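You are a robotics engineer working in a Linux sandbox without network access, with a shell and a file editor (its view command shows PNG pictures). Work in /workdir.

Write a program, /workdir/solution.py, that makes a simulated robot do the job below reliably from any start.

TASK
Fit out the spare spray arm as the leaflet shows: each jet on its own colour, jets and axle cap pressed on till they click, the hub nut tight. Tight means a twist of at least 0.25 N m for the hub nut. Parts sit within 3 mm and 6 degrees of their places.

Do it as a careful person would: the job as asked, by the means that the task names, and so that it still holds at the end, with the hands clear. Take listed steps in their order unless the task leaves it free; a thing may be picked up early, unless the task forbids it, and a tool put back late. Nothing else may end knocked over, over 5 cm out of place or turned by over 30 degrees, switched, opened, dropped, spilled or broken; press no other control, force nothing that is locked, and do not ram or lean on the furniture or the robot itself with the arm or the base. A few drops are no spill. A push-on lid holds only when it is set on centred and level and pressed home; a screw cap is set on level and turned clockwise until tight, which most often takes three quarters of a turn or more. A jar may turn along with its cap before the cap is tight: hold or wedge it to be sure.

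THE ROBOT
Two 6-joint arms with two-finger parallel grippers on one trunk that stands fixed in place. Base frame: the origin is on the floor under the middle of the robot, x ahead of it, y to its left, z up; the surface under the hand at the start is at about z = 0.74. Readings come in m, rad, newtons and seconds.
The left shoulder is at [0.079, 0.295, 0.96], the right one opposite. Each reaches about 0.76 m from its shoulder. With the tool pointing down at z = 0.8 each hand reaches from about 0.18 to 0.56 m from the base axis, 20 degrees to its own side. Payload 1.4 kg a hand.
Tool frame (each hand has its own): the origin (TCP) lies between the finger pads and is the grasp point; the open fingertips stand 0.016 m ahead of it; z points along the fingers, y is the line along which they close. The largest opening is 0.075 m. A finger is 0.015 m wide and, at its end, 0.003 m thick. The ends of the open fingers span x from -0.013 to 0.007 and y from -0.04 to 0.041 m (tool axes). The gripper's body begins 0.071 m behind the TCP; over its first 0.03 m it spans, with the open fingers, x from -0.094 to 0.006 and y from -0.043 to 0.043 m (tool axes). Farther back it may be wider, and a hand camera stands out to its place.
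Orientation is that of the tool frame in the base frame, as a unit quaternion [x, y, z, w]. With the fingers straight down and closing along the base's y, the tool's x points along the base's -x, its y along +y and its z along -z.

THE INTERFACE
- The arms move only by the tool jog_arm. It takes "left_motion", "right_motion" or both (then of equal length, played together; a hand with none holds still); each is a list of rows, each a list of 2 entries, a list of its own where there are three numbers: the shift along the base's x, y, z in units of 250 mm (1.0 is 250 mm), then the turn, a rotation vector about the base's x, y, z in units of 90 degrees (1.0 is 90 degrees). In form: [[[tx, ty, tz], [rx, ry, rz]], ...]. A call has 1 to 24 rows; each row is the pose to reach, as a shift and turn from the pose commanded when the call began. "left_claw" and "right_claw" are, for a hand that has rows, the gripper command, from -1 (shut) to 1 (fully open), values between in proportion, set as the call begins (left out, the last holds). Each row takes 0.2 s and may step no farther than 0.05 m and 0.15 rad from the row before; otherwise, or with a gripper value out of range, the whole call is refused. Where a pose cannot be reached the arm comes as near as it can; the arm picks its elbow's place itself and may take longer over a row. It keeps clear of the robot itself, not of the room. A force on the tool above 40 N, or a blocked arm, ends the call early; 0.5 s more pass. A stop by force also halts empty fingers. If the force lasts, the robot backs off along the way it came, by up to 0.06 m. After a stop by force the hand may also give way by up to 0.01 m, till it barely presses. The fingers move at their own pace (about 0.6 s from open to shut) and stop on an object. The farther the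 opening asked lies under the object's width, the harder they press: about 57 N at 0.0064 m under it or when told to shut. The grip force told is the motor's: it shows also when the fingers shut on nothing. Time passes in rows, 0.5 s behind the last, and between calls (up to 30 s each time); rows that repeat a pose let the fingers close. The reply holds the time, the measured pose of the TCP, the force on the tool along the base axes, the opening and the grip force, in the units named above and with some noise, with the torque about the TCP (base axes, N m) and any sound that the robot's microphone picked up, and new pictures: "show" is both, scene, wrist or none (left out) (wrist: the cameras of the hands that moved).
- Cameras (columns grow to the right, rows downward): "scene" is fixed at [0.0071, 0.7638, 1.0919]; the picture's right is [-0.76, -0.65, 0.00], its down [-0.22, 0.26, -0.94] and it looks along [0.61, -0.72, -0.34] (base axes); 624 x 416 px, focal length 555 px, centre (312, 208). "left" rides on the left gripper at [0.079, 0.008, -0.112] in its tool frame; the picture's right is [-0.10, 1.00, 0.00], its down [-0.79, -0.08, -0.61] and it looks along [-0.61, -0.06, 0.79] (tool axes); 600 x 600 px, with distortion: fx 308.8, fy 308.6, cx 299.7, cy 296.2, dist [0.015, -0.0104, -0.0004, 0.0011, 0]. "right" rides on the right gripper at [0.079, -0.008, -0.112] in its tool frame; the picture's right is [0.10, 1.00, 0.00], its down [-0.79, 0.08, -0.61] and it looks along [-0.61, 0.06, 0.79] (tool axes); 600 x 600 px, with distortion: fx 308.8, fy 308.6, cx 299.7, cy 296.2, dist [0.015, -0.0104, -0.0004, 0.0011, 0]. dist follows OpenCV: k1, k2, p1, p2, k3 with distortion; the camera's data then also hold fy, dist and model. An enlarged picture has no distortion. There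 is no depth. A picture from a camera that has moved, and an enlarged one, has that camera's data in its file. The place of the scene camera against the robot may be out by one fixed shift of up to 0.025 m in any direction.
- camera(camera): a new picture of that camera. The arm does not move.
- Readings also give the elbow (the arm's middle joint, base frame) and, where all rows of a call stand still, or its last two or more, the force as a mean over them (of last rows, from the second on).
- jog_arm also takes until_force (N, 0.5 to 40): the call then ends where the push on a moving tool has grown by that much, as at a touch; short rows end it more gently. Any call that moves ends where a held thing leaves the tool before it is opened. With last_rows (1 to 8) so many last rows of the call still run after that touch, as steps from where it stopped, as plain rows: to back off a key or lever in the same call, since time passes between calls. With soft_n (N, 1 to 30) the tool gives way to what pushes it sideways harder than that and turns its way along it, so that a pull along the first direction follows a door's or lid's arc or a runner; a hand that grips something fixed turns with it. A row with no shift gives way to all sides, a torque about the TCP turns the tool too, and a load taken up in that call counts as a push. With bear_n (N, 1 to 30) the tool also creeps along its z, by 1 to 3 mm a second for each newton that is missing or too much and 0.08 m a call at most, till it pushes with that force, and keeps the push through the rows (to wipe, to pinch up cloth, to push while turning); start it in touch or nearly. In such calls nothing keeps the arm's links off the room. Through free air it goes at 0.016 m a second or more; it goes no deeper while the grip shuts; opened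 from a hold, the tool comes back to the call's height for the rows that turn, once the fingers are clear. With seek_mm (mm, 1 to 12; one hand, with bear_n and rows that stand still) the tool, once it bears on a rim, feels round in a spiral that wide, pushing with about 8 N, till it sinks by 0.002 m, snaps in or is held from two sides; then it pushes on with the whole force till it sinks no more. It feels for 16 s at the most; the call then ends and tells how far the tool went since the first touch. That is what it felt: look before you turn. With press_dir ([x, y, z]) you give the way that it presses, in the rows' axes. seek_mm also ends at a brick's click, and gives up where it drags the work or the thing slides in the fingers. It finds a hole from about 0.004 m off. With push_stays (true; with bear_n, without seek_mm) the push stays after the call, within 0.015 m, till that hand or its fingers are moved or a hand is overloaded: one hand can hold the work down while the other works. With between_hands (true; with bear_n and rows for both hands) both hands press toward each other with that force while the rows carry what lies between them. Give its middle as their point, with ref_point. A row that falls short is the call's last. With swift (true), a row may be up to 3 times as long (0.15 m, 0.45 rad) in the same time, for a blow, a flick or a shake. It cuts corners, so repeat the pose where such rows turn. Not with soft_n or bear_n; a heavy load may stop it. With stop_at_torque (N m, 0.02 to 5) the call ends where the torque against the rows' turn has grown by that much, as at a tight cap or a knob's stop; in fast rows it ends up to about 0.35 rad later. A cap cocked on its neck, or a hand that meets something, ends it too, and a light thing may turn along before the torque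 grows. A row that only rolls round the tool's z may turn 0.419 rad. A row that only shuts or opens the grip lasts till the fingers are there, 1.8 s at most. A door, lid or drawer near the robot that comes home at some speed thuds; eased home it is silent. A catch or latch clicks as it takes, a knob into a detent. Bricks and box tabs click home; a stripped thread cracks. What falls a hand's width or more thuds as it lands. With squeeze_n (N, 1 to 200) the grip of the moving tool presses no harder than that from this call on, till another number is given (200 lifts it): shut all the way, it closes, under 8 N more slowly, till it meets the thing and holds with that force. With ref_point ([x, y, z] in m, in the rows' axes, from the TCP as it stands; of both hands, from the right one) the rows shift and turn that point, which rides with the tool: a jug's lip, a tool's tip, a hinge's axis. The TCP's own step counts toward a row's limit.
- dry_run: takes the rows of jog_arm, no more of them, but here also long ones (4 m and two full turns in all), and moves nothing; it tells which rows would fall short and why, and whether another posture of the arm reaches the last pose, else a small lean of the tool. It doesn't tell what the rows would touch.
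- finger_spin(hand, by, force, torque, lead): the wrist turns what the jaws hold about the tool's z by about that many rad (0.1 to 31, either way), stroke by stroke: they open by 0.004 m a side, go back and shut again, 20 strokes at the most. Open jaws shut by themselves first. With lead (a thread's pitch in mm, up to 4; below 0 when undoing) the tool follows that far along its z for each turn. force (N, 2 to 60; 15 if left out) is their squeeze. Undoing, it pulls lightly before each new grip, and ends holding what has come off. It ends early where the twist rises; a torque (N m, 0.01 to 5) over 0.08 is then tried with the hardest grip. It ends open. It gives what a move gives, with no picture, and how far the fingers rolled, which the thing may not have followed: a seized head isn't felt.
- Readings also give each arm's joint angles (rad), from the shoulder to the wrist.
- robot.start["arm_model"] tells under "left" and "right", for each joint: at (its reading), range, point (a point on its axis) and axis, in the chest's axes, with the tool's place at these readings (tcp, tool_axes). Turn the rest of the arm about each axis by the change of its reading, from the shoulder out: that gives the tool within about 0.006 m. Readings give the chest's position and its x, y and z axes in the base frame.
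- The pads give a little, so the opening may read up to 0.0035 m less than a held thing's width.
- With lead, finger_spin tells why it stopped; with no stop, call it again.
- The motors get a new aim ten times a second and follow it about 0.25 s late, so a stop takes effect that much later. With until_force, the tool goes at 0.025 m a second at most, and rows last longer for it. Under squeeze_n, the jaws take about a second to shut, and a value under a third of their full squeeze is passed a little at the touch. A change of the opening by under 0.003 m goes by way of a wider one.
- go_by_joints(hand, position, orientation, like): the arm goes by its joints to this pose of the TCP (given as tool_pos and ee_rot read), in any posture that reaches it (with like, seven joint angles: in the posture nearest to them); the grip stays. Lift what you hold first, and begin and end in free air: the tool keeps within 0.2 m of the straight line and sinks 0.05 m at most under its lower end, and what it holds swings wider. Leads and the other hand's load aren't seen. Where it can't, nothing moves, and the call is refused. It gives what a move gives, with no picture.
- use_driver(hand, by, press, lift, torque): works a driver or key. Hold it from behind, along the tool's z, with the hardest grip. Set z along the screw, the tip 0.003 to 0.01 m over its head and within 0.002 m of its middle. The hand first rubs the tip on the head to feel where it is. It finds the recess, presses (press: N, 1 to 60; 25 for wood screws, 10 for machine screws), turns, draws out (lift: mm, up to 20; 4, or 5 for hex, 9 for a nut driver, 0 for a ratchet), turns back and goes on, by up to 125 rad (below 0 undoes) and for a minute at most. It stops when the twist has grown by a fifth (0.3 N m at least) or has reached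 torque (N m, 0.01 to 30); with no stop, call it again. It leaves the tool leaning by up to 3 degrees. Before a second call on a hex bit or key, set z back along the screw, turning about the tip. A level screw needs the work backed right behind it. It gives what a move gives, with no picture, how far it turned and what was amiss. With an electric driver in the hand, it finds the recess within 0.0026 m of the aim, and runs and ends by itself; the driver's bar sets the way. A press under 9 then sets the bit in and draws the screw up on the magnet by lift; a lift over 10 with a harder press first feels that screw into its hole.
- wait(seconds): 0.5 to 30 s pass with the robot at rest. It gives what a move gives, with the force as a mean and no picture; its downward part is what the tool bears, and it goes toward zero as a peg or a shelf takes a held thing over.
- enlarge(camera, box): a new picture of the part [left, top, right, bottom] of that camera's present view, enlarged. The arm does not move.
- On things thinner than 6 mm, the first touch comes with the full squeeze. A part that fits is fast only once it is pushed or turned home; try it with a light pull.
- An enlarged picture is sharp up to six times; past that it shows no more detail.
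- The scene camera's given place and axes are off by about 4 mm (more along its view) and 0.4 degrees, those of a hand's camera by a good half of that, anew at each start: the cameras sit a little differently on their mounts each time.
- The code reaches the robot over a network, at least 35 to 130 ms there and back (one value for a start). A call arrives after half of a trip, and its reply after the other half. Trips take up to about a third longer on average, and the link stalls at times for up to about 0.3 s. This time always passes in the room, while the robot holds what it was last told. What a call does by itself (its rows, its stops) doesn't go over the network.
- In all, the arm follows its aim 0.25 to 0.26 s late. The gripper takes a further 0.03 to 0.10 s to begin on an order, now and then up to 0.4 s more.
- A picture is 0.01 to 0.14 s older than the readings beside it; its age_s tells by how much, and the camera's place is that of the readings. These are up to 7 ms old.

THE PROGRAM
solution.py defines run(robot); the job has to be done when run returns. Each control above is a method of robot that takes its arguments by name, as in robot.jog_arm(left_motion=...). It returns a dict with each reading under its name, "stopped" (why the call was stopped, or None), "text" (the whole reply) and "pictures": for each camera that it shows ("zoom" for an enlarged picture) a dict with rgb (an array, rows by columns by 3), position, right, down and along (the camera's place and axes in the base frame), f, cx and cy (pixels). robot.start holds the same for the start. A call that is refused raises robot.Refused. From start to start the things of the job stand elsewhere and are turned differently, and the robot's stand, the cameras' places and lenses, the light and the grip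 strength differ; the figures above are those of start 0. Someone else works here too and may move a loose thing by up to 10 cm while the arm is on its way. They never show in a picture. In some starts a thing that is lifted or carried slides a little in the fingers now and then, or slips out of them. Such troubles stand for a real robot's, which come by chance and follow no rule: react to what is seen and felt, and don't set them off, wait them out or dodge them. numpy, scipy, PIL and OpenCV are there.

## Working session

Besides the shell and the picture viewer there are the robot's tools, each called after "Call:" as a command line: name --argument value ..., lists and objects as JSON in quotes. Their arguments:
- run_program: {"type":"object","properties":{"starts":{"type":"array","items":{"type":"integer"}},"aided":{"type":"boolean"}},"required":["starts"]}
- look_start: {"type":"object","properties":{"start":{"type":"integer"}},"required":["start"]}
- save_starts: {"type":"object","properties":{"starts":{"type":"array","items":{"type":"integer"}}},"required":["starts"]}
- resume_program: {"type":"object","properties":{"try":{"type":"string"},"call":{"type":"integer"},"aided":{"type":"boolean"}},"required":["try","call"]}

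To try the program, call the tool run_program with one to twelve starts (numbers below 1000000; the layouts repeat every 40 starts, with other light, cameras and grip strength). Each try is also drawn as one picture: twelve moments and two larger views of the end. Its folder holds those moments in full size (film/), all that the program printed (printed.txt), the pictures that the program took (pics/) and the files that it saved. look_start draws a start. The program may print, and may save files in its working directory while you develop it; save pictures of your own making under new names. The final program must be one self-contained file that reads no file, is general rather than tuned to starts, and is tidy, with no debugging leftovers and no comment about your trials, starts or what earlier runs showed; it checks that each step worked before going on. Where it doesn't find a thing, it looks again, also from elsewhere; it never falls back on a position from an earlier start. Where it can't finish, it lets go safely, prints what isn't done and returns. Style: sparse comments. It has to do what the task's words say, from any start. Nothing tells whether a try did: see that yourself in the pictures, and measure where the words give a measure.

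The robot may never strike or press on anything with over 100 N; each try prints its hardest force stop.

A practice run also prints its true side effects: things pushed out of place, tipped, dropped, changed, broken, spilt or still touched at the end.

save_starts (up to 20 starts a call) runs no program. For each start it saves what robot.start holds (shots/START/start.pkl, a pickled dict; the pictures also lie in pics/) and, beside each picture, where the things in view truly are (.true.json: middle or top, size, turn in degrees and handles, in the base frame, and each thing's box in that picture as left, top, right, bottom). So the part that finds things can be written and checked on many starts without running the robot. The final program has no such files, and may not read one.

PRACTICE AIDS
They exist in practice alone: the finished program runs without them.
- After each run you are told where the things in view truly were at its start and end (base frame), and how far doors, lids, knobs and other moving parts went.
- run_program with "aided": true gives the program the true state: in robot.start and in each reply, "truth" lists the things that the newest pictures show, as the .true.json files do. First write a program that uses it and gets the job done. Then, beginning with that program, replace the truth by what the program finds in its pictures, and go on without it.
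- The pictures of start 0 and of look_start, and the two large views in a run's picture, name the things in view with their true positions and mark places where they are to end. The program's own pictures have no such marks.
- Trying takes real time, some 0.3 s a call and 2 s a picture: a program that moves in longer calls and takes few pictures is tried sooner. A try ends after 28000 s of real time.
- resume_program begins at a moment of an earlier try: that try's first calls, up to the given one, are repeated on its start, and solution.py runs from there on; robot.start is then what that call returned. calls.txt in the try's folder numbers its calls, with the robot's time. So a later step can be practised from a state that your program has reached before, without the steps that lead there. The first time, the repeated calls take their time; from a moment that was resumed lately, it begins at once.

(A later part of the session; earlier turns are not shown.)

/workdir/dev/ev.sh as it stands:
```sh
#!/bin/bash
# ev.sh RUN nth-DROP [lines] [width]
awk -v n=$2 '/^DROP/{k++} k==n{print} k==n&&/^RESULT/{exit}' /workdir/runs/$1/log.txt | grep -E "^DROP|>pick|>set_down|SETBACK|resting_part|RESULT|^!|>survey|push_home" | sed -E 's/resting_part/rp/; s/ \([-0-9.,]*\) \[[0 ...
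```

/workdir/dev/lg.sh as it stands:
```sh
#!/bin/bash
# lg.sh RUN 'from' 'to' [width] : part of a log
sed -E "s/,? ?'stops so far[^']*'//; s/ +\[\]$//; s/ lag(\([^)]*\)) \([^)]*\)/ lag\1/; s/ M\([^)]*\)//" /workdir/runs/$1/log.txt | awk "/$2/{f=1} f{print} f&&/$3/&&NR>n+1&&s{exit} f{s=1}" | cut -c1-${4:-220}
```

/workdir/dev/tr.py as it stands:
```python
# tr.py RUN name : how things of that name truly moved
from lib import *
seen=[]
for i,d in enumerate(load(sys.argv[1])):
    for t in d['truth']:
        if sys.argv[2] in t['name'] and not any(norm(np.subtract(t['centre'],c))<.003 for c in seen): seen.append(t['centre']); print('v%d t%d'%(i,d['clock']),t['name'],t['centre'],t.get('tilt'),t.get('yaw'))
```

```bash
cd /workdir; dev/ev.sh 027_start10 4 8; dev/ev.sh 027_start12 4 8; dev/ev.sh 027_start5 4 8;  dev/ev.sh 027_start2 5 12; dev/ev.sh 027_start5 9 8; dev/ev.sh 027_start2 9 14; grep -h -B3 "^!.*40" runs/027_start7/log.txt | grep -B3 -i "force" | cut -c1-250 | head
```

```text
DROP seal (428,17,807) c194
 rp v51 seal fit(506,181,750)(0.22,0.32,0.92) s0.83 q0.80 
 rp v51 seal fit(428,25,762)(-0.26,0.37,0.89) s0.60 q0.64 
 rp v51 seal fit(528,80,746)(-0.09,0.39,0.92) s0.58 q0.58 
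 rp v51 seal None 
 rp v52 seal None 
 rp v52 seal None 
 rp v52 seal None 
DROP seal (487,127,809) c253
 rp v71 seal None 
 rp v72 seal fit(498,124,746)(-0.12,0.21,0.97) s0.72 q0.71 
 rp v72 seal None 
 rp v72 seal None 
 rp v73 seal None 
 rp v73 seal None 
 rp v73 seal None 
DROP seal (446,202,810) c246
 rp v56 seal fit(448,199,751)(0.00,0.46,0.89) s0.95 q0.89 
 rp v56 seal fit(544,262,751)(0.21,-0.30,0.93) s0.54 q0.58 
 rp v56 seal None 
 rp v56 seal None 
 rp v57 seal None 
 rp v57 seal None 
 rp v57 seal None 
DROP bush (469,231,810) c372
 rp v77 bush fit(482,201,758)(-0.11,-0.40,-0.91) s0.57 q0.62 
 rp v77 bush None 
 rp v77 bush None 
 rp v77 bush None 
 rp v78 bush fit(481,202,757)(-0.19,-0.36,-0.92) s0.55 q0.61 
 rp v78 bush None 
 rp v78 bush None 
 rp v78 bush None 
 rp v79 bush fit(674,166,747)(0.27,-0.20,0.94) s0.57 q0.62 
 rp v79 bush fit(482,203,757)(-0.20,-0.42,-0.88) s0.58 q0.63 
 rp v79 bush None 
DROP cap (537,-227,800) c811
 rp v246 cap None 
 rp v246 cap fit(504,-212,751)(1.00,-0.02,0.09) s0.93 q0.72 
 rp v246 cap None 
 rp v246 cap None 
 rp v247 cap None 
 rp v247 cap fit(218,218,750)(-0.58,-0.81,0.11) s0.73 q0.67 
 rp v247 cap fit(411,234,755)(0.02,1.00,-0.04) s0.72 q0.72 
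DROP cap (330,-229,803) c740
 rp v198 cap fit(374,-200,754)(0.00,0.00,-1.00) s0.80 q0.78 
 rp v199 cap fit(373,-201,756)(0.00,-0.00,-1.00) s0.84 q0.81 
 rp v199 cap None 
 rp v199 cap None 
 rp v199 cap None 
 rp v200 cap fit(375,-202,755)(-0.00,-0.00,-1.00) s0.77 q0.76 
 rp v201 cap fit(375,-202,756)(0.00,0.00,-1.00) s0.85 q0.78 
 >pick R cap(375,-202,756)(0.00,0.00,-1.00) (y-3 l55 s0.0 r0) t1369 c752
 >set_down R R -0.733 t1376 c757
 rp v202 cap None 
 rp v202 cap fit(380,-89,751)(0.85,0.52,0.03) s0.52 q0.58 
 rp v202 cap None 
 rp v203 cap fit(339,-52,754)(-0.00,0.00,-1.00) s0.85 q0.82 
  held_part v361 cap (457.3,-104.2,799.5) (7.5,-2.4,1000.0) = fit(451.6,-105.7,797.8)(0.22,0.07,0.97) s0.64 n55 q0.63 
 measure_load R = None cap(3.3,0.2,16.7)(-0.98,0.01,-0.22) w1.00
 sight_arm v362 = [(445.9,45.7,740.8) R(0.1,-0.1,4.8)] 
! r 1729.1 n7 (441.0,-102.8,815.4) (-3.2,77.6) lag(-1.6,0.5,9.6) (-0.8,-0.0,0.6) F(-0.5,-1.0,-0.8) M(-0.04,0.10,0.11) gap(22.4)  stopped in row 7 (right hand): the force on the tool passed its limit at 40 N (the readings are from after the stop); the
```

```bash
cd /workdir; dev/lg.sh 027_start34 '>pick R yellow jet.507' 'plan_pick' 150; dev/lg.sh 027_start34 '>pick R yellow jet.328' 'plan_pick' 150;  dev/lg.sh 027_start34 '>pick L yellow jet.342' 'plan_pick' 150; ls runs/027_start34/film | head -20; cd dev; python3 tr.py 027_start34 'yellow spray jet' | tail -22 | cut -c1-90
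```

```text
 >pick R yellow jet(507.5,-218.6,749.4)(-0.99,-0.11,-0.00) w1.00 (y6 l35 s0.0 r0) t272 c181
	 r 275.9 n5 (493.8,-219.9,765.5) (6.2,34.9) lag(-0.8,0.0,0.4) F(-0.8,-0.4,3.6) gap(29.0)   
	 r 276.6 n1 (493.4,-220.1,762.4) (6.2,34.8) lag(-1.7,-0.1,0.2) F(-4.3,-0.2,3.1) gap(29.0)   
	 r 277.4 n1 (493.9,-219.8,759.5) (6.2,34.7) lag(-2.1,0.1,-0.5) F(-4.6,-0.5,1.7) gap(29.0)   
	 r 278.3 n1 (494.9,-219.7,759.6) (6.2,34.9) lag(-1.1,0.2,-0.3) F(-4.0,0.2,3.0) gap(14.5)   
	 r 279.5 n3 (495.3,-219.6,778.6) (6.1,35.1) lag(-0.5,0.4,-0.8) F(0.9,0.0,-2.2) gap(14.5)   
 >set_down R R -0.733 t280 c186
	 r 285.0 n24 (334.6,-73.7,770.7) (97.8,-42.0) lag(-1.3,-0.3,0.3) F(-1.9,-3.2,2.4) gap(14.5)   
	 r 285.8 n1 (335.9,-74.1,768.0) (98.1,-41.9) lag(-0.7,-0.9,0.7) F(-2.2,-2.8,1.5) gap(14.5)   
	 r 286.5 n1 (335.7,-73.4,765.8) (98.1,-42.0) lag(-0.9,-0.6,1.4) F(-4.8,-7.6,5.3) gap(14.5)   
	 r 287.3 n1 (335.9,-73.4,765.9) (98.1,-42.2) lag(-0.9,-0.6,4.5) F(-3.7,-5.8,4.9) gap(14.5)   
	 r 288.0 n1 (335.9,-73.7,765.6) (98.2,-42.4) lag(-0.9,-0.9,7.2) F(-4.2,-4.6,8.8) gap(14.5)   
	 r 288.8 n1 (336.3,-73.5,766.9) (98.1,-42.2) lag(0.5,0.2,1.4) F(2.6,6.3,1.4) gap(14.5)   
	 r 289.8 n1 (336.1,-74.0,767.1) (98.1,-42.2) lag(0.3,-0.3,1.6) F(1.5,5.1,-0.6) gap(24.6)   
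	 r 291.1 n4 (335.2,-73.1,793.7) (98.3,-41.7) lag(-0.4,0.5,-1.6) F(2.9,6.5,-2.5) gap(24.6)   
 plan_pick yellow jet(337.2,-80.2,740.0) w1.00 seat[yellow jet -60] = [R (y28 l5 s0.0 r0) None] 
 >pick R yellow jet(328.5,-52.0,760.0)(0.00,0.00,-1.00) w1.00 (y53 l53 s0.0 r0) t310 c204
	 r 316.3 n5 (324.1,-59.7,764.8) (52.6,52.8) lag(1.0,-0.7,-0.9) F(-0.3,-0.1,4.6) gap(28.5)   
	 r 317.1 n1 (323.2,-59.1,762.5) (52.8,52.7) lag(0.5,-0.4,-0.3) F(0.6,-0.5,3.4) gap(28.5)   
	 r 317.8 n1 (322.5,-58.8,760.3) (52.9,52.7) lag(-0.3,-0.3,-0.7) F(-0.9,-0.4,3.9) gap(28.5)   
	 r 318.8 n1 (323.5,-58.9,760.7) (52.8,53.0) lag(0.6,-0.4,-0.2) F(-0.1,-0.1,4.1) gap(14.7)   
	 r 319.9 n3 (323.2,-59.7,779.8) (52.7,53.1) lag(1.1,-0.8,-0.4) F(1.1,1.4,-6.1) gap(14.7)   
 >set_down R R -0.733 t320 c209
	 r 324.8 n21 (330.2,-34.2,770.4) (122.7,-41.7) lag(-1.7,-0.0,0.1) F(-1.0,-1.6,1.9) gap(14.7)   
	 r 325.6 n1 (331.0,-34.7,768.0) (122.6,-41.9) lag(-2.0,-0.6,0.6) F(-2.0,-6.3,2.6) gap(14.7)   
	 r 326.3 n1 (331.7,-33.9,766.7) (122.5,-42.0) lag(-1.9,-0.1,2.3) F(-2.1,-5.2,4.7) gap(14.7)   
	 r 327.1 n1 (332.5,-34.3,766.7) (122.7,-42.1) lag(-1.2,-0.4,5.3) F(-0.8,4.0,7.2) gap(14.7)   
	 r 327.8 n1 (332.3,-33.9,767.0) (122.8,-42.0) lag(-0.2,0.4,0.8) F(1.2,5.5,1.6) gap(14.7)   
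	 r 329.1 n1 (332.6,-32.9,767.2) (122.8,-42.0) lag(0.1,1.4,1.0) F(-1.0,-4.0,2.3) gap(24.8)   
	 r 330.5 n4 (332.5,-34.0,793.9) (122.7,-42.1) lag(0.4,0.1,-2.1) F(0.4,1.0,-3.5) gap(24.8)   
 plan_pick yellow jet(332.8,-34.8,758.0)(0.54,-0.84,0.08) w1.00 seat[yellow jet -60] = [L (y-57 l-5 s0.0 r0) 0.908] 
 >pick L yellow jet(342.5,-51.6,756.8)(0.00,-0.00,-1.00) w1.00 (y-31 l55 s0.0 r0) t357 c226
	 l 363.6 n5 (333.7,-45.7,761.5) (-31.4,54.8) lag(-0.8,1.1,-0.7) F(-0.9,0.5,3.3) gap(29.0)   
	 l 364.4 n1 (333.9,-46.2,758.2) (-31.4,54.7) lag(-1.1,1.3,-1.0) F(-2.0,1.6,3.8) gap(29.0)   
	 l 365.2 n1 (334.2,-46.8,756.5) (-31.4,54.7) lag(-1.2,1.0,-1.6) F(-1.9,1.9,2.8) gap(29.0)   
	 l 366.1 n1 (335.5,-47.8,757.9) (-31.4,55.1) lag(0.1,0.0,-0.2) F(-2.0,1.7,1.1) gap(14.7)   
	 l 367.3 n3 (335.1,-48.8,777.3) (-31.5,55.2) lag(-0.1,-1.1,-0.7) F(2.4,-2.6,-4.9) gap(14.7)   
 >set_down L L -0.733 t367 c231
	 l 373.5 n25 (320.9,21.8,771.2) (-135.0,-41.6) lag(0.3,-0.3,1.0) F(-1.8,6.2,2.3) gap(14.7)   
	 l 374.3 n1 (320.7,22.3,767.9) (-135.0,-41.6) lag(0.2,0.0,0.6) F(-0.5,2.8,2.5) gap(14.7)   
	 l 375.1 n1 (320.5,22.3,765.3) (-135.0,-41.6) lag(0.1,0.2,1.0) F(-0.7,3.3,1.3) gap(14.7)   
	 l 375.8 n1 (320.2,22.1,764.8) (-135.1,-41.8) lag(-0.2,0.1,3.6) F(0.6,0.5,4.4) gap(14.7)   
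	 l 376.6 n1 (321.4,22.7,765.2) (-135.2,-42.3) lag(0.7,0.6,7.0) F(-2.5,4.5,9.6) gap(14.7)   
	 l 377.3 n1 (321.9,22.9,766.5) (-135.2,-42.3) lag(0.5,0.2,1.4) F(0.8,-5.1,-2.2) gap(14.7)   
	 l 378.7 n1 (321.6,23.2,766.4) (-135.2,-42.3) lag(0.2,0.5,1.3) F(-0.5,0.6,-0.1) gap(24.8)   
	 l 380.1 n4 (320.9,22.4,794.5) (-135.8,-42.1) lag(-0.3,-0.2,-0.7) F(0.6,-0.5,-2.9) gap(24.8)   
 plan_pick yellow jet(322.5,23.5,757.0)(0.70,0.70,0.12) w1.00 seat[yellow jet -60] = [R (y45 l-10 s0.0 r0) 0.908] 
00_0s.png
01_38s.png
02_92s.png
03_139s.png
04_194s.png
05_272s.png
06_347s.png
07_477s.png
08_658s.png
09_813s.png
10_951s.png
11_1060s.png
v2 t10 yellow spray jet [0.529, -0.218, 0.748] 0 -75.0
v2 t10 yellow spray jet [0.309, 0.416, 0.748] 0 -6.0
v46 t266 yellow spray jet [0.508, -0.216, 0.748] 90 96.0
v49 t295 yellow spray jet [0.335, -0.052, 0.748] 176 -94.0
v54 t346 yellow spray jet [0.35, -0.051, 0.748] 180 -24.0
v57 t397 yellow spray jet [0.357, 0.047, 0.748] 86 -53.0
v61 t452 yellow spray jet [0.336, -0.031, 0.748] 90 22.0
v64 t481 yellow spray jet [0.315, -0.015, 0.748] 0 26.0
v66 t492 yellow spray jet [0.438, -0.082, 0.788] 1 8.0
v68 t496 yellow spray jet [0.439, -0.081, 0.779] 1 8.0
v69 t505 yellow spray jet [0.438, -0.081, 0.766] 0 8.0
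```

```bash
cd /workdir; ls; wc -l src/*.py; cat src/f_job.py
```

```text
dev
log.txt
pics
runs
shots
solution.py
src
src_012
src_014
src_023
src_024
src_025
src_026
src_027
start0
   175 src/a_geometry.py
   121 src/b_shapes.py
   443 src/c_vision.py
   321 src/d_bench.py
   327 src/e_hand.py
   618 src/f_job.py
  2005 total
# ---------------------------------------------------------------- the job

LEANS = np.r_[np.arange(-25, 46, 5), 48, 51, 53, 55] * DEG
SLIDES = np.arange(-7.5, 5.1, 2.5) * MM
FLEX = 0.25 * MM  # per newton: what the arm gives upward beyond its readings
SNUG, TIGHT = 0.38, 0.45  # N m beyond the joints' friction


def openings(shape):
    """The finger gaps for holding a part, for letting go of it and for coming down on it."""
    return shape.width, shape.width + 0.009, min(0.075, 2 * shape.radius + 0.013)


class Job:
    def __init__(self, robot):
        self.calibration = Calibration()
        self.hands = [Hand(robot, name, self.calibration) for name in ("left", "right")]
        self.bench = Bench(self.calibration)
        self.active = None
        self.lost_at = None
        self.sweeps = 0
        self.failed_grips = []

    # ---- looking

    def park(self, hand):
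        yaw = 45 * DEG * hand.side
        hand.travel((shoulder(hand.side) + 0.31 * about_z(yaw)[:, 0], tool_rotation(yaw)), self.bench.room())

    def use(self, hand):
        """Only one hand is over the table at a time."""
        if self.active not in (None, hand):
            self.park(self.active)
        self.active = hand
        return hand

    def nearest_hand(self, point):
        return min(self.hands, key=lambda hand: hand.distance(point))

    def look_at(self, hand, point, height=0.28, aside=0.0):
        room = self.bench.room()
        pose = hand.vantage(point, height, room, aside)
        if pose is None:
            return None
        try:
            self.use(hand).travel(pose, room, opening=None if hand.load else 0.075)
        except Setback:
            hand.check_load()
        return hand.look()

    def sight_arm(self, view, expected=True):
        """Updates the calibration from a view; returns the spray arm's pose for that hand, or None."""
        hand, seats = view.hand, self.bench.seats
        hand.correct(view)
        if hand.load:
            part = hand.carried()
            view.hide_part(part.shape, part.pos, part.axis)
        pos, rot = self.calibration.arm_pose()
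        fit = expected and fit_arm(view, pos, rot, seats, 0.02)
        if not fit or fit.support < 0.7:
            fits = [fit] + [fit_arm(view, pos, about_z(by * DEG) @ rot, seats, 0.02, 0.012) for by in (-3, 0, 3) if expected]
            fit = spot_arm(view, seats) or max(filter(None, fits), key=lambda f: f.support, default=None)
        return self.calibration.update(hand.side, view.reading, view, fit) if fit else None

    def sweep_for_arm(self, hand):
        """Views from high up, until one shows the spray arm; returns them and its rough place."""
        views = []
        for heading, radius in (-35, 0.36), (-10, 0.4), (-55, 0.36), (-30, 0.27), (-60, 0.42), (15, 0.33):
            yaw = heading * DEG * hand.side
            pose = shoulder(hand.side) + radius * about_z(yaw)[:, 0], tool_rotation(yaw)
            self.use(hand).travel(hand.nearest_in_reach(*pose), self.bench.room(), opening=None if hand.load else 0.075)
            views.append(hand.look())
            fit = spot_arm(views[-1], self.bench.seats)
            if fit:
                return views, fit.pos * [1, 1, 0] + TABLE * UP
        raise Setback("the spray arm is not to be seen")

    def calibrate(self, hand):
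        """Calibrates a hand on the spray arm; returns the first view that showed it, and all views."""
        hand.camera_shift, hand.gains = np.zeros(3), np.ones(3)
        views, hub = self.sweep_for_arm(hand)
        first = views[-1]
        views += filter(None, [self.look_at(hand, hub + [x, y * hand.side, 0])
                               for x, y in ((-0.17, 0.14), (-0.17, 0.4), (0.14, 0.42), (0.14, 0.2))])
        hand.camera_shift = camera_shift(views)
        for view in views:
            self.sight_arm(view, expected=False)
        for y, aside in (0.05, 0), (0.1, 40), (0.1, -40):
            view = self.look_at(hand, hub + [0, y * hand.side, 0], 0.2, aside * DEG * hand.side)
            if view:
                self.sight_arm(view)
                views.append(view)
        hand.gains = white_balance(map(hand.correct, views), self.calibration.arm_pose())
        return first, [hand.wide] + views

    def arm_still_as_in(self, view):
        views = view.hand.correct(view), self.sweep_for_arm(view.hand)[0][-1]
        stubs = [placed(STUBS, (fit.pos, fit.rot)) for fit in (spot_arm(each, self.bench.seats) for each in views) if fit]
        return len(stubs) == 2 and norm((stubs[0] - stubs[1])[:, :2], axis=1).max() < 0.008

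    def survey(self):
        """Calibrates the hands, anew if the spray arm was moved meanwhile, and charts the table."""
        for hand in self.hands:
            self.park(hand)
        for _ in range(3):
            self.calibration.reset()
            (first, right_views), (_, left_views) = map(self.calibrate, self.hands[::-1])
            if self.arm_still_as_in(first):
                break
        self.bench.chart([view.hand.correct(view) for view in right_views + left_views])

    def candidates(self, seat, least):
        """The sightings that may be a part for this seat, the handiest first."""
        parts = sorted((p for p in self.bench.parts if p.kind == seat.kind and p.weight > least),
                       key=lambda p: -p.weight)[:self.bench.still_wanted(seat.kind)]
        hand = self.nearest_hand(seat.point(self.calibration.arm_pose(), 0))
        return sorted(parts, key=lambda p: abs(hand.distance(p.pos) - 0.4) - 0.2 * p.weight
                      + 0.3 * ((p.pos[1] - self.calibration.arm_pose()[0][1]) * seat.xy[1] < 0))

    def scan_round(self, spot, seat):
        height, aside = ((0.26, 0), (0.21, 30), (0.24, -30))[self.sweeps % 3]
        view = self.look_at(self.nearest_hand(spot), np.r_[spot[:2], TABLE], height, aside * DEG)
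        if view:
            self.sight_arm(view)
            self.bench.scan(view.hand.correct(view), seat.kind)

    def search(self, seat):
        """A part for this seat; looks round where one was lost or glimpsed, then all over the table."""
        arm = self.calibration.arm_pose()
        last = seat.point(arm, 0)
        if self.lost_at is not None:
            last, self.lost_at = self.lost_at, None
            self.scan_round(last, seat)
        spots = sorted(arm[0] + grid([-0.2, -0.03, 0.16], np.arange(-0.5, 0.51, 0.2) + 0.1 * (self.sweeps % 2), [0]),
                       key=lambda spot: norm(spot - last) + 0.3 * (self.nearest_hand(spot) is not self.nearest_hand(last)))
        for spot in [part.pos for part in self.candidates(seat, 0)] + spots:
            if self.candidates(seat, 0.35) or self.sweeps > 5:
                break
            self.scan_round(spot, seat)
        else:
            self.sweeps += 1
        for part in self.candidates(seat, 0.35) or self.candidates(seat, 0):
            return part
        raise Setback(f"no {seat.kind} is to be seen")

    def hover_over(self, hand, part, stance, rise, opening):
        """Comes over a loose part so that the camera sees it past the robot's own plate."""
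        room = self.bench.room()
        pos, rot = hand.nearest_in_reach(*raised(part.grip_pose(stance), rise))
        points = hand.outline([opening]) @ rot.T
        for _ in range(16):
            if behind_plate(part.hull(), pos + rot @ hand.mount()[0]).any():
                pos = pos + 0.005 * AHEAD
                pos[2] = max(pos[2], room.level_under(points + pos) - points[:, 2].min())
        self.use(hand).travel((pos, rot), room, opening=opening)

    def examine(self, hand, part):
        """Measures a loose part in a close view, however it lies."""
        view = hand.look_closely(part.middle(), part.shape.radius + 0.02)
        found = self.bench.find_resting(view, part.kind, part.middle())
        if found is None or self.bench.mistaken(view, found):
            self.bench.refute(part)
            self.lost_at = part.pos
            raise Setback(f"the {part.kind} is not where it was seen")
        part.pos, part.axis, part.weight = found.pos, found.axis, 1.0
        self.bench.clear_under(part)

    def measure_load(self, hand):
        """Finds how the load sits in the fingers."""
        hand.load = Part(hand.load.kind, hand.load.pos * [1, 0, 1], unit(hand.load.axis * [1, 0, 1]))
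        part = hand.carried()
        view = hand.look_closely(part.middle(), 1.3 * part.shape.radius + 0.01)
        fit = held_part(view, part.kind, part.pos, part.axis)
        if fit is None:
            raise Setback(f"the {part.kind} sits badly in the fingers")
        hand.load = Part(part.kind, (fit.pos - view.tool[0]) @ view.tool[1], fit.rot[:, 2] @ view.tool[1])

    # ---- picking up and setting down

    def seat_stances(self, hand, seat, leans, room=None):
        arm = self.calibration.arm_pose()
        spot = seat.point(arm, seat.stop + max(seat.shape.bite, 2 * MM))
        others = (placed(np.vstack([STUBS, HUB]), arm) - spot)[:, :2]
        others = unit(others[(norm(others, axis=1) > 0.01) & (norm(others, axis=1) < 0.17)])

        def blindness(stance):
            """The gripper hides from its camera what lies beyond it."""
            return 0.3 * np.clip(3 - (others @ [np.cos(stance.yaw), np.sin(stance.yaw)] < 0.45).sum(0), 0, 3)

        return hand.stances(spot, openings(seat.shape)[1:2], room or self.bench.room_at(seat), leans,
                            rise=seat.top - seat.stop + 0.012, drawback=blindness)

    def pick_opening(self, part):
        """Beside a tray's wall the fingers come down with less to spare."""
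        return openings(part.shape)[2] - 0.006 * (part.axis is UP and len(self.bench.walls_near(part)) > 0)

    def pick_stances(self, hand, part, leans, yaws=None, roll=0.0):
        spot, room = part.grip_spot(roll), self.bench.room_round(part)
        spot[2] = max(spot[2], self.bench.floor(spot) + 2.5 * MM)
        heading = bearing(spot, hand.side)
        if yaws is None and room.walls:
            square = turn_of(room.walls[0][0][1])[2] + np.arange(-180, 180, 10) * DEG
            yaws = square[np.abs(wrap(square - heading)) < 115 * DEG]
        cramped = room.walls or spot[0] < 0.23 or hand.distance(spot) > 0.66

        def poor_hold(stance):
            return 3 * (pad_rise(stance.lean, stance.slide) / part.shape.flank) ** 2 + 40 * abs(stance.slide)

        return hand.stances(spot, np.linspace(part.width, self.pick_opening(part), 1 if roll else 3), room, leans, yaws,
                            [1.5 * MM] if roll else SLIDES if cramped else [0.0], roll, drawback=poor_hold)

    def plan_pick(self, part, seat, present=None):
        """Hand and stance for picking a part, and the lean for setting it down if it needs a new grip."""
        def likeness_to(other):
            return (hand is other[0]) * max(0, 1 - abs(wrap(stance.yaw - other[1].yaw)) - 2 * abs(stance.lean - other[1].lean))

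        plans = []
        for hand in self.hands:
            if hand.distance(part.pos) < 0.77:
                for cost, stance, put_lean in self.carryings(hand, part, seat) if part.axis is UP else self.rightings(hand, part):
                    cost += sum(1.5 * likeness_to(grip) for grip in self.failed_grips if norm(grip[2] - part.pos) < 0.03)
                    if present:
                        cost += 1.5 * (hand is not present[0]) - 0.5 * likeness_to(present)
                    plans.append((cost + 0.3 * (hand is not self.active), hand, stance, put_lean))
        if not plans:
            self.bench.refute(part)
            raise Setback(f"the {part.kind} is out of reach")
        return min(plans, key=lambda plan: plan[0])[1:]

    def carryings(self, hand, part, seat):
        """Ways to take an upright part to its seat, or else to a place in between."""
        seating = {stance.lean: cost for cost, stance in self.seat_stances(hand, seat, LEANS[LEANS < 41 * DEG])}
        detour = 3 + 4 * part.regrips
        for cost, stance in self.pick_stances(hand, part, LEANS):
            if seating.get(stance.lean, np.inf) < detour:
                yield cost + seating[stance.lean], stance, None
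            else:
                yield cost + detour, stance, stance.lean
        # Rolled, the hand keeps its camera off the table and can lean out further.
        if hand.distance(part.pos) > 0.67 and part.width < 0.025:
            for roll in np.array([25, 33, 41, 50]) * DEG * hand.side:
                for cost, stance in self.pick_stances(hand, part, np.arange(55, 69, 1.5) * DEG, roll=roll):
                    yield cost + detour + 6 * roll**2, stance, 52 * DEG

    def rightings(self, hand, part):
        """Ways to tip a fallen part up by a change of lean, or else to move it to a better place."""
        tilt, heading = angle_between(part.axis, UP), np.arctan2(part.axis[1], part.axis[0])
        # Leaning far back, the gripper's body comes down before a small part does.
        for way, limit in (1, 52 * DEG), (-1, -(56 if part.shape.radius > 0.021 else 42) * DEG):
            yaws = None if tilt > 160 * DEG else [heading + (way < 0) * np.pi]
            for cost, stance in self.pick_stances(hand, part, np.r_[np.r_[-40, -35, -30] * DEG, LEANS], yaws):
                change = np.clip(way * (limit - stance.lean), 0, tilt)
                if tilt - change < 0.75 * np.arctan2(2 * part.shape.radius, part.shape.height):
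                    cost += 4 * (tilt - change) + 8 * max(0, -stance.lean - way * change - 40 * DEG)
                elif tilt > 140 * DEG:
                    cost += 10 * (tilt - change)
                else:
                    cost, change = cost + 10, 0
                yield cost, stance, stance.lean + way * change
        if 80 * DEG < tilt < 125 * DEG:
            for cost, stance in self.pick_stances(hand, part, LEANS, heading + np.array([90, -90]) * DEG):
                yield cost + 12, stance, stance.lean

    def pick(self, hand, part, stance):
        """From above the part: down, shut and up."""
        pose = part.grip_pose(stance)
        flat = part.shape.bite < 0 and part.grip_spot()[2] < self.bench.floor(part.pos) + 4 * MM
        slack = min(hand.leeway(*raised(pose, 0.02))[0], 0.012)
        over = hand.nearest_in_reach(*raised(pose, hand.pose()[0][2] - pose[0][2]), slack, 0.002)
        opening = openings(part.shape)[1] if stance.roll else self.pick_opening(part)
        hand.go(over, raised(pose, 0.02), raised(pose, 0.005), step=0.008, opening=opening)
        if not hand.lower(np.zeros(3), pose[0] - UP * 0.005 * flat, 0.003):
            hand.ease_off()
            if hand.pose()[0][2] > pose[0][2] + 0.004:
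                raise Setback(f"the fingers came down on something beside the {part.kind}")
< truncated lines 300-340 >
...   pose = min(plans, key=lambda plan: plan[0])[1]
        hand.travel(raised(pose, 0.012), room)
        hand.lower(np.zeros(3), pose[0] - UP * 0.012, 0.003)
        hand.ease_off()
        hand.check_load()
        part = hand.carried()
        if part.axis[2] > 0.7:
            part.pos, part.axis = np.r_[part.pos[:2], TABLE], UP
        self.bench.parts.append(part)
        self.let_go(hand, 0.03)
        return part

    def fetch(self, seat):
        """Returns a hand that holds a part for this seat in a grip fit for putting it on."""
        for _ in range(8):
            part = self.search(seat)
            hand, stance, _ = self.plan_pick(part, seat)
            seen_at = part.middle()
            self.hover_over(hand, part, stance, 0.06, openings(part.shape)[2] + 0.02)
            self.bench.scan(hand.look(), part.kind)
            if part not in self.candidates(seat, 0):
                self.lost_at = seen_at
                continue
            for _ in range(3):
                rise = max(part.hull()[:, 2].max() + 0.012, TABLE + 0.036) - part.grip_spot()[2]
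                self.hover_over(hand, part, stance, rise, self.pick_opening(part))
                self.examine(hand, part)
                hand, stance, put_lean = self.plan_pick(part, seat, (hand, stance))
                if hand is self.active and norm(turn_of(part.grip_pose(stance)[1] @ hand.pose()[1].T)) < 13 * DEG:
                    break
            else:
                continue
            self.failed_grips.append((hand, stance, part.pos))
            self.pick(hand, part, stance)
            self.failed_grips.pop()
            if put_lean is None:
                return hand
            taker = hand if part.axis is not UP else self.nearest_hand(seat.point(self.calibration.arm_pose(), 0))
            self.set_down(hand, taker, put_lean).regrips = part.regrips + (part.axis is UP)
        raise Setback(f"no {seat.kind} could be picked up")

    # ---- putting on

    def find_arm(self, hand):
        """Looks for the spray arm from farther off."""
        view = self.look_at(hand, self.calibration.arm_pose()[0] + [0, 0.05 * hand.side, 0], 0.24)
        if not (view and self.sight_arm(view)):
            self.sight_arm(self.sweep_for_arm(hand)[0][-1])

    def line_up(self, hand, seat):
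        """Brings the load upright over the seat's post; returns the post's place at table height."""
        looked_round = False
        for _ in range(6):
            lean = yaw_and_lean(swing(hand.carried().axis, UP) @ hand.pose()[1])[1]
            stances = self.seat_stances(hand, seat, [lean]) or self.seat_stances(hand, seat, [lean + 2 * DEG])
            if not stances:
                raise Setback(f"the {seat.kind} cannot be put on in this grip")
            rot = tool_rotation(*stances[0][1][:2])
            over = seat.point(self.calibration.arm_pose(), seat.top + 0.012)
            if norm(hand.at(hand.load.pos) - over) < 0.02 and norm(turn_of(rot @ hand.pose()[1].T)) < 0.3:
                hand.go((over - rot @ hand.load.pos, rot), step=0.01)
            else:
                hand.travel((over - rot @ hand.load.pos, rot), self.bench.room())
            self.measure_load(hand)
            arm = self.sight_arm(hand.look()) or looked_round and self.calibration.arm_pose()
            part, looked_round = hand.carried(), not arm
            if not arm:
                self.find_arm(hand)
            elif norm((seat.point(arm, seat.top) - part.pos)[:2]) < 0.006 and part.axis[2] > np.cos(3 * DEG):
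                hand.lower(hand.load.pos, seat.point(arm, seat.top + 0.005), 0.002)
                return seat.point(self.sight_arm(hand.look()) or arm, seat.top) - UP * seat.top
        raise Setback(f"the {seat.kind} could not be lined up")

    def foot_height(self, hand, base):
        return hand.at(hand.load.pos)[2] - base[2] + FLEX * max(hand.force[2], 0)

    def push_home(self, hand, seat, base):
        """Sinks the load down the post and leaves it there; if it is held up, lifts it off and returns False."""
        def clicked():
            return seat.clicks and ("snap" in hand.sounds or "click" in hand.sounds)

        bottom = base + UP * (seat.stop - 0.012)
        hand.lower(hand.load.pos, bottom, 0.003, until=clicked)
        if seat.clicks and not clicked() and self.foot_height(hand, base) < seat.top - 0.002:
            hand.lower(hand.load.pos, bottom, 0.003, force=22, until=clicked)
        hand.check_load()
        seat.clicked = clicked()
        if seat.clicked:
            hand.lower(hand.load.pos, bottom, 0.002)
        elif not -0.007 < self.foot_height(hand, base) - seat.stop < min(0.011, (seat.top - seat.stop) / 2):
            hand.ease_off()
            hand.shift(UP * (seat.top + 0.008 - self.foot_height(hand, base)), step=0.005)
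            return False
        self.let_go(hand, seat.top - seat.stop + 0.025)
        seat.filled, seat.level = True, seat.stop
        return True

    def put_on(self, hand, seat):
        for aim in np.array([(0, 0, 0), (0, 0, 0), (1, 0, 0), (-1, 0, 0), (0, 1, 0), (0, -1, 0)]) * MM:
            base = self.line_up(hand, seat) + about_z(yaw_and_lean(hand.pose()[1])[0]) @ aim
            hand.sounds, seat.tried = "", True
            hand.lower(hand.load.pos, base + UP * (seat.top + 0.001), 0.002)
            if self.push_home(hand, seat, base):
                return
        raise Setback(f"the {seat.kind} would not go on")

    def height_on(self, hand, seat, arm):
        """How high the foot of the part on the seat's post is, or None if none shows."""
        view = hand.look_closely(seat.point(arm, (seat.foot + seat.top + seat.shape.height) / 2), seat.shape.radius + 0.022)
        fit = part_on_post(view, seat.kind, seat.point(arm, seat.foot), seat.top - seat.foot)
        return fit and fit.pos[2] - seat.point(arm, 0)[2]

    def inspect(self, seat):
        """The hand that looked at a seat, and the height of the part there or None."""
        hand, misses = self.active, 0
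        for aside in None, 0, 30, -30, 0:
            if aside is None:
                view = hand and hand.look()
            else:
                point = seat.point(self.calibration.arm_pose(), 0)
                hand = self.nearest_hand(point)
                view = self.look_at(hand, point, 0.21, aside * DEG)
            arm = view and self.sight_arm(view)
            if arm and view.sees(seat.point(arm, seat.foot)):
                height = self.height_on(hand, seat, arm)
                misses += not height
                if height or misses > seat.filled and aside is not None:
                    return hand, height
            elif aside == -30:
                self.find_arm(hand)
        raise Setback("the spray arm is not to be seen")

    def take_hold(self, hand, part, stance):
        """Grips a part that sits on the spray arm."""
        pose = part.grip_pose(stance)
        hand.go(raised(pose, max(0.005, hand.pose()[0][2] - pose[0][2])), raised(pose, 0.005), step=0.008)
        hand.lower(np.zeros(3), pose[0], 0.003)
        hand.ease_off()
        pos, rot = hand.pose()
        hand.grip(0)
        if hand.gap < 0.6 * part.shape.width:
            raise Setback(f"the fingers missed the {part.kind}")
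        return Part(part.kind, (part.pos - pos) @ rot, UP @ rot)

    def hover_at(self, hand, seat, stance, room):
        """Comes over a part on its post with open fingers; returns it as this hand finds it."""
        for _ in range(2):
            over = seat.point(self.calibration.arm_pose(), max(seat.top, seat.level + seat.shape.height) + 0.012)
            hand.travel(grip_pose(over, *stance), room, opening=openings(seat.shape)[2])
            arm = self.sight_arm(hand.look())
            moved = norm((seat.point(arm, 0) - over)[:2]) if arm else np.inf
            if moved < 0.006:
                return Part(seat.kind, seat.point(arm, seat.level))
            if moved > 0.02:
                break
        raise Setback("the spray arm is not where it was")

    def press_again(self, hand, seat):
        for _, stance in self.seat_stances(hand, seat, LEANS)[:1]:
            part = self.hover_at(hand, seat, stance, self.bench.room())
            hand.load, hand.sounds = self.take_hold(hand, part, stance), ""
            seat.filled = False
            if not self.push_home(hand, seat, part.pos - UP * seat.level):
                self.put_on(hand, seat)

    def fill(self, seat):
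        """Works at a seat until its part is seen to be home."""
        trouble, pressed = None, False
        for attempt in range(1, 28):
            try:
                if attempt % 7 == 0:
                    self.survey()
                hand, height = self.inspect(seat) if seat.tried else (None, None)
                seat.tried = seat.filled = bool(height or seat.clicked)
                if not seat.filled:
                    self.put_on(self.fetch(seat), seat)
                elif seat.clicked or height < seat.stop + 0.003 and (pressed or not seat.clicks):
                    if seat.stop > seat.foot:
                        seat.level = height
                        self.tighten(seat)
                    seat.done, seat.level = True, seat.foot
                    return
                else:
                    pressed, seat.level = True, height
                    self.press_again(hand, seat)
            except Setback as setback:
                trouble = setback
                self.free_hands()
        raise trouble or Setback(f"the {seat.kind} does not sit right")

    def free_hands(self):
        for hand in self.hands:
            hand.ease_off()
            if hand.holds():
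                with suppress(Setback):
                    self.set_down(hand, hand)
            if hand.holds():
                hand.lower(np.zeros(3), hand.pose()[0] - 0.15 * UP, 0.004)
            if hand.load:
                self.lost_at = hand.pose()[0]
                self.let_go(hand, 0.02)

    # ---- the nut

    def plan_strokes(self, hand, seat, room):
        """The lean and the widest range of yaws in which the hand can turn the nut."""
        spot = seat.point(self.calibration.arm_pose(), seat.stop)
        yaws = bearing(spot, hand.side) + np.arange(-90, 91, 10) * DEG
        points, best = hand.outline([0.055]), (0, None)
        for lean in np.arange(0, 46, 5) * DEG:
            poses = [grip_pose(spot, yaw, lean) for yaw in yaws]
            costs = [hand.strain(pose, raised(pose, 0.03)) + room.cost(points @ pose[1].T + pose[0]) for pose in poses]
            for i, j in grid(*[np.arange(len(yaws))] * 2):
                if 2 < j - i <= 11 and max(costs[i:j + 1]) < 0.35:
                    score = 3 + yaws[j] - yaws[i] - 2 * lean - 0.1 * abs(yaws[i] + yaws[j]) - 2 * max(costs[i:j + 1])
                    best = max(best, (score, (lean, yaws[j], yaws[i])), key=lambda b: b[0])
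        if best[1] is None:
            raise Setback("there is no room to turn the nut")
        return best[1]

    def hold_arm(self, helper):
        """Holds the spray arm down by the jet at the helper's end."""
        arm, end = self.calibration.arm_pose(), self.bench.seats[0 if helper.side > 0 else len(STUBS) - 1]
        heights = self.bench.room_at(end).heights
        paint(heights, arm[0] + circle(0.115, 0, 24)[0], 0.4)
        for _, stance in self.seat_stances(helper, end, LEANS, Room(heights)):
            self.take_hold(helper, self.hover_at(helper, end, stance, self.bench.room()), stance)
            return helper.shift(-UP * 0.002)
        raise Setback("there is no room to hold the spray arm")

    def tighten(self, seat):
        """One hand holds the spray arm; the other turns the nut."""
        hand = self.nearest_hand(self.calibration.arm_pose()[0])
        helper = self.use(self.hands[hand is self.hands[0]])
        try:
            self.hold_arm(helper)
            heights = self.bench.room_at(seat).heights
            paint(heights, helper.outline([0.02]) @ helper.pose()[1].T + helper.pose()[0], 0.4)
            lean, first, last = self.plan_strokes(hand, seat, Room(heights))
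            nut = self.hover_at(hand, seat, Stance(first, lean), Room(np.maximum(heights, self.bench.heights())))
            self.turn_nut(hand, seat, nut, lean, first, last)
        finally:
            for each in hand, helper:
                each.glide([each.reading], opening=each.gap + 0.012)
                each.shift(UP * 0.03, step=0.01)
                self.park(each)
            self.active = None

    def turn_nut(self, hand, seat, nut, lean, first, last):
        home, idle = nut.pos, [0.15]
        for _ in range(40):
            self.take_hold(hand, nut, Stance(first, lean))
            twist = self.stroke(hand, nut.pos, home, first - last, np.median(idle) + TIGHT)
            yaw = yaw_and_lean(hand.pose()[1])[0]
            hand.glide([hand.reading], opening=0.056)
            if twist < np.median(idle) + TIGHT:
                idle.append(np.clip(twist, 0, 0.3))
            elif seat.level < seat.foot + 0.003:
                return
            hand.go(*[raised(nut.grip_pose(Stance(back, lean)), 0.005)
                      for back in np.linspace(yaw, first, 2 + int(abs(first - yaw) / 0.11))])
            arm = self.sight_arm(hand.look()) or self.calibration.arm_pose()
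            height = self.height_on(hand, seat, arm)
            if not height:
                raise Setback("the nut is not to be seen on the hub")
            nut, seat.level = Part("nut", seat.point(arm, height)), height
        raise Setback("the nut does not get tight")

    def stroke(self, hand, centre, home, angle, twist):
        """Turns the gripped nut clockwise, easing it toward home, up to that twist; returns the twist felt."""
        pos, rot = true_pose(*hand.command, hand.side, self.calibration.errors(hand.side))
        drift = np.clip(home - centre, -0.004, 0.004) * [1, 1, 0]

        def turned(by):
            return hand.motor(centre + about_z(-by) @ (pos - centre) + drift * by / angle - UP * 0.002, about_z(-by) @ rot)

        if hand.glide([turned(by) for by in np.linspace(0, angle, 1 + int(angle / 0.09))[1:]], stop_at_torque=SNUG):
            by = wrap(yaw_and_lean(rot)[0] - yaw_and_lean(hand.pose()[1])[0])
            for by in np.arange(by + 0.03, min(by + 0.4, angle + 0.1), 0.03):
                if hand.play([turned(by)] * 3) or hand.moment[2] >= twist:
                    break
        return hand.moment[2]

    def work(self):
        self.survey()
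        for seat in self.bench.seats:
            self.fill(seat)

    def withdraw(self):
        self.free_hands()
        self.use(None)


def run(robot):
    job = Job(robot)
    try:
        job.work()
    except Setback as setback:
        print(f"Not done: {', '.join(seat.kind for seat in job.bench.seats if not seat.done)} ({setback}).")
    try:
        job.withdraw()
    except Setback as setback:
        print(f"The hands may not be clear ({setback}).")
```

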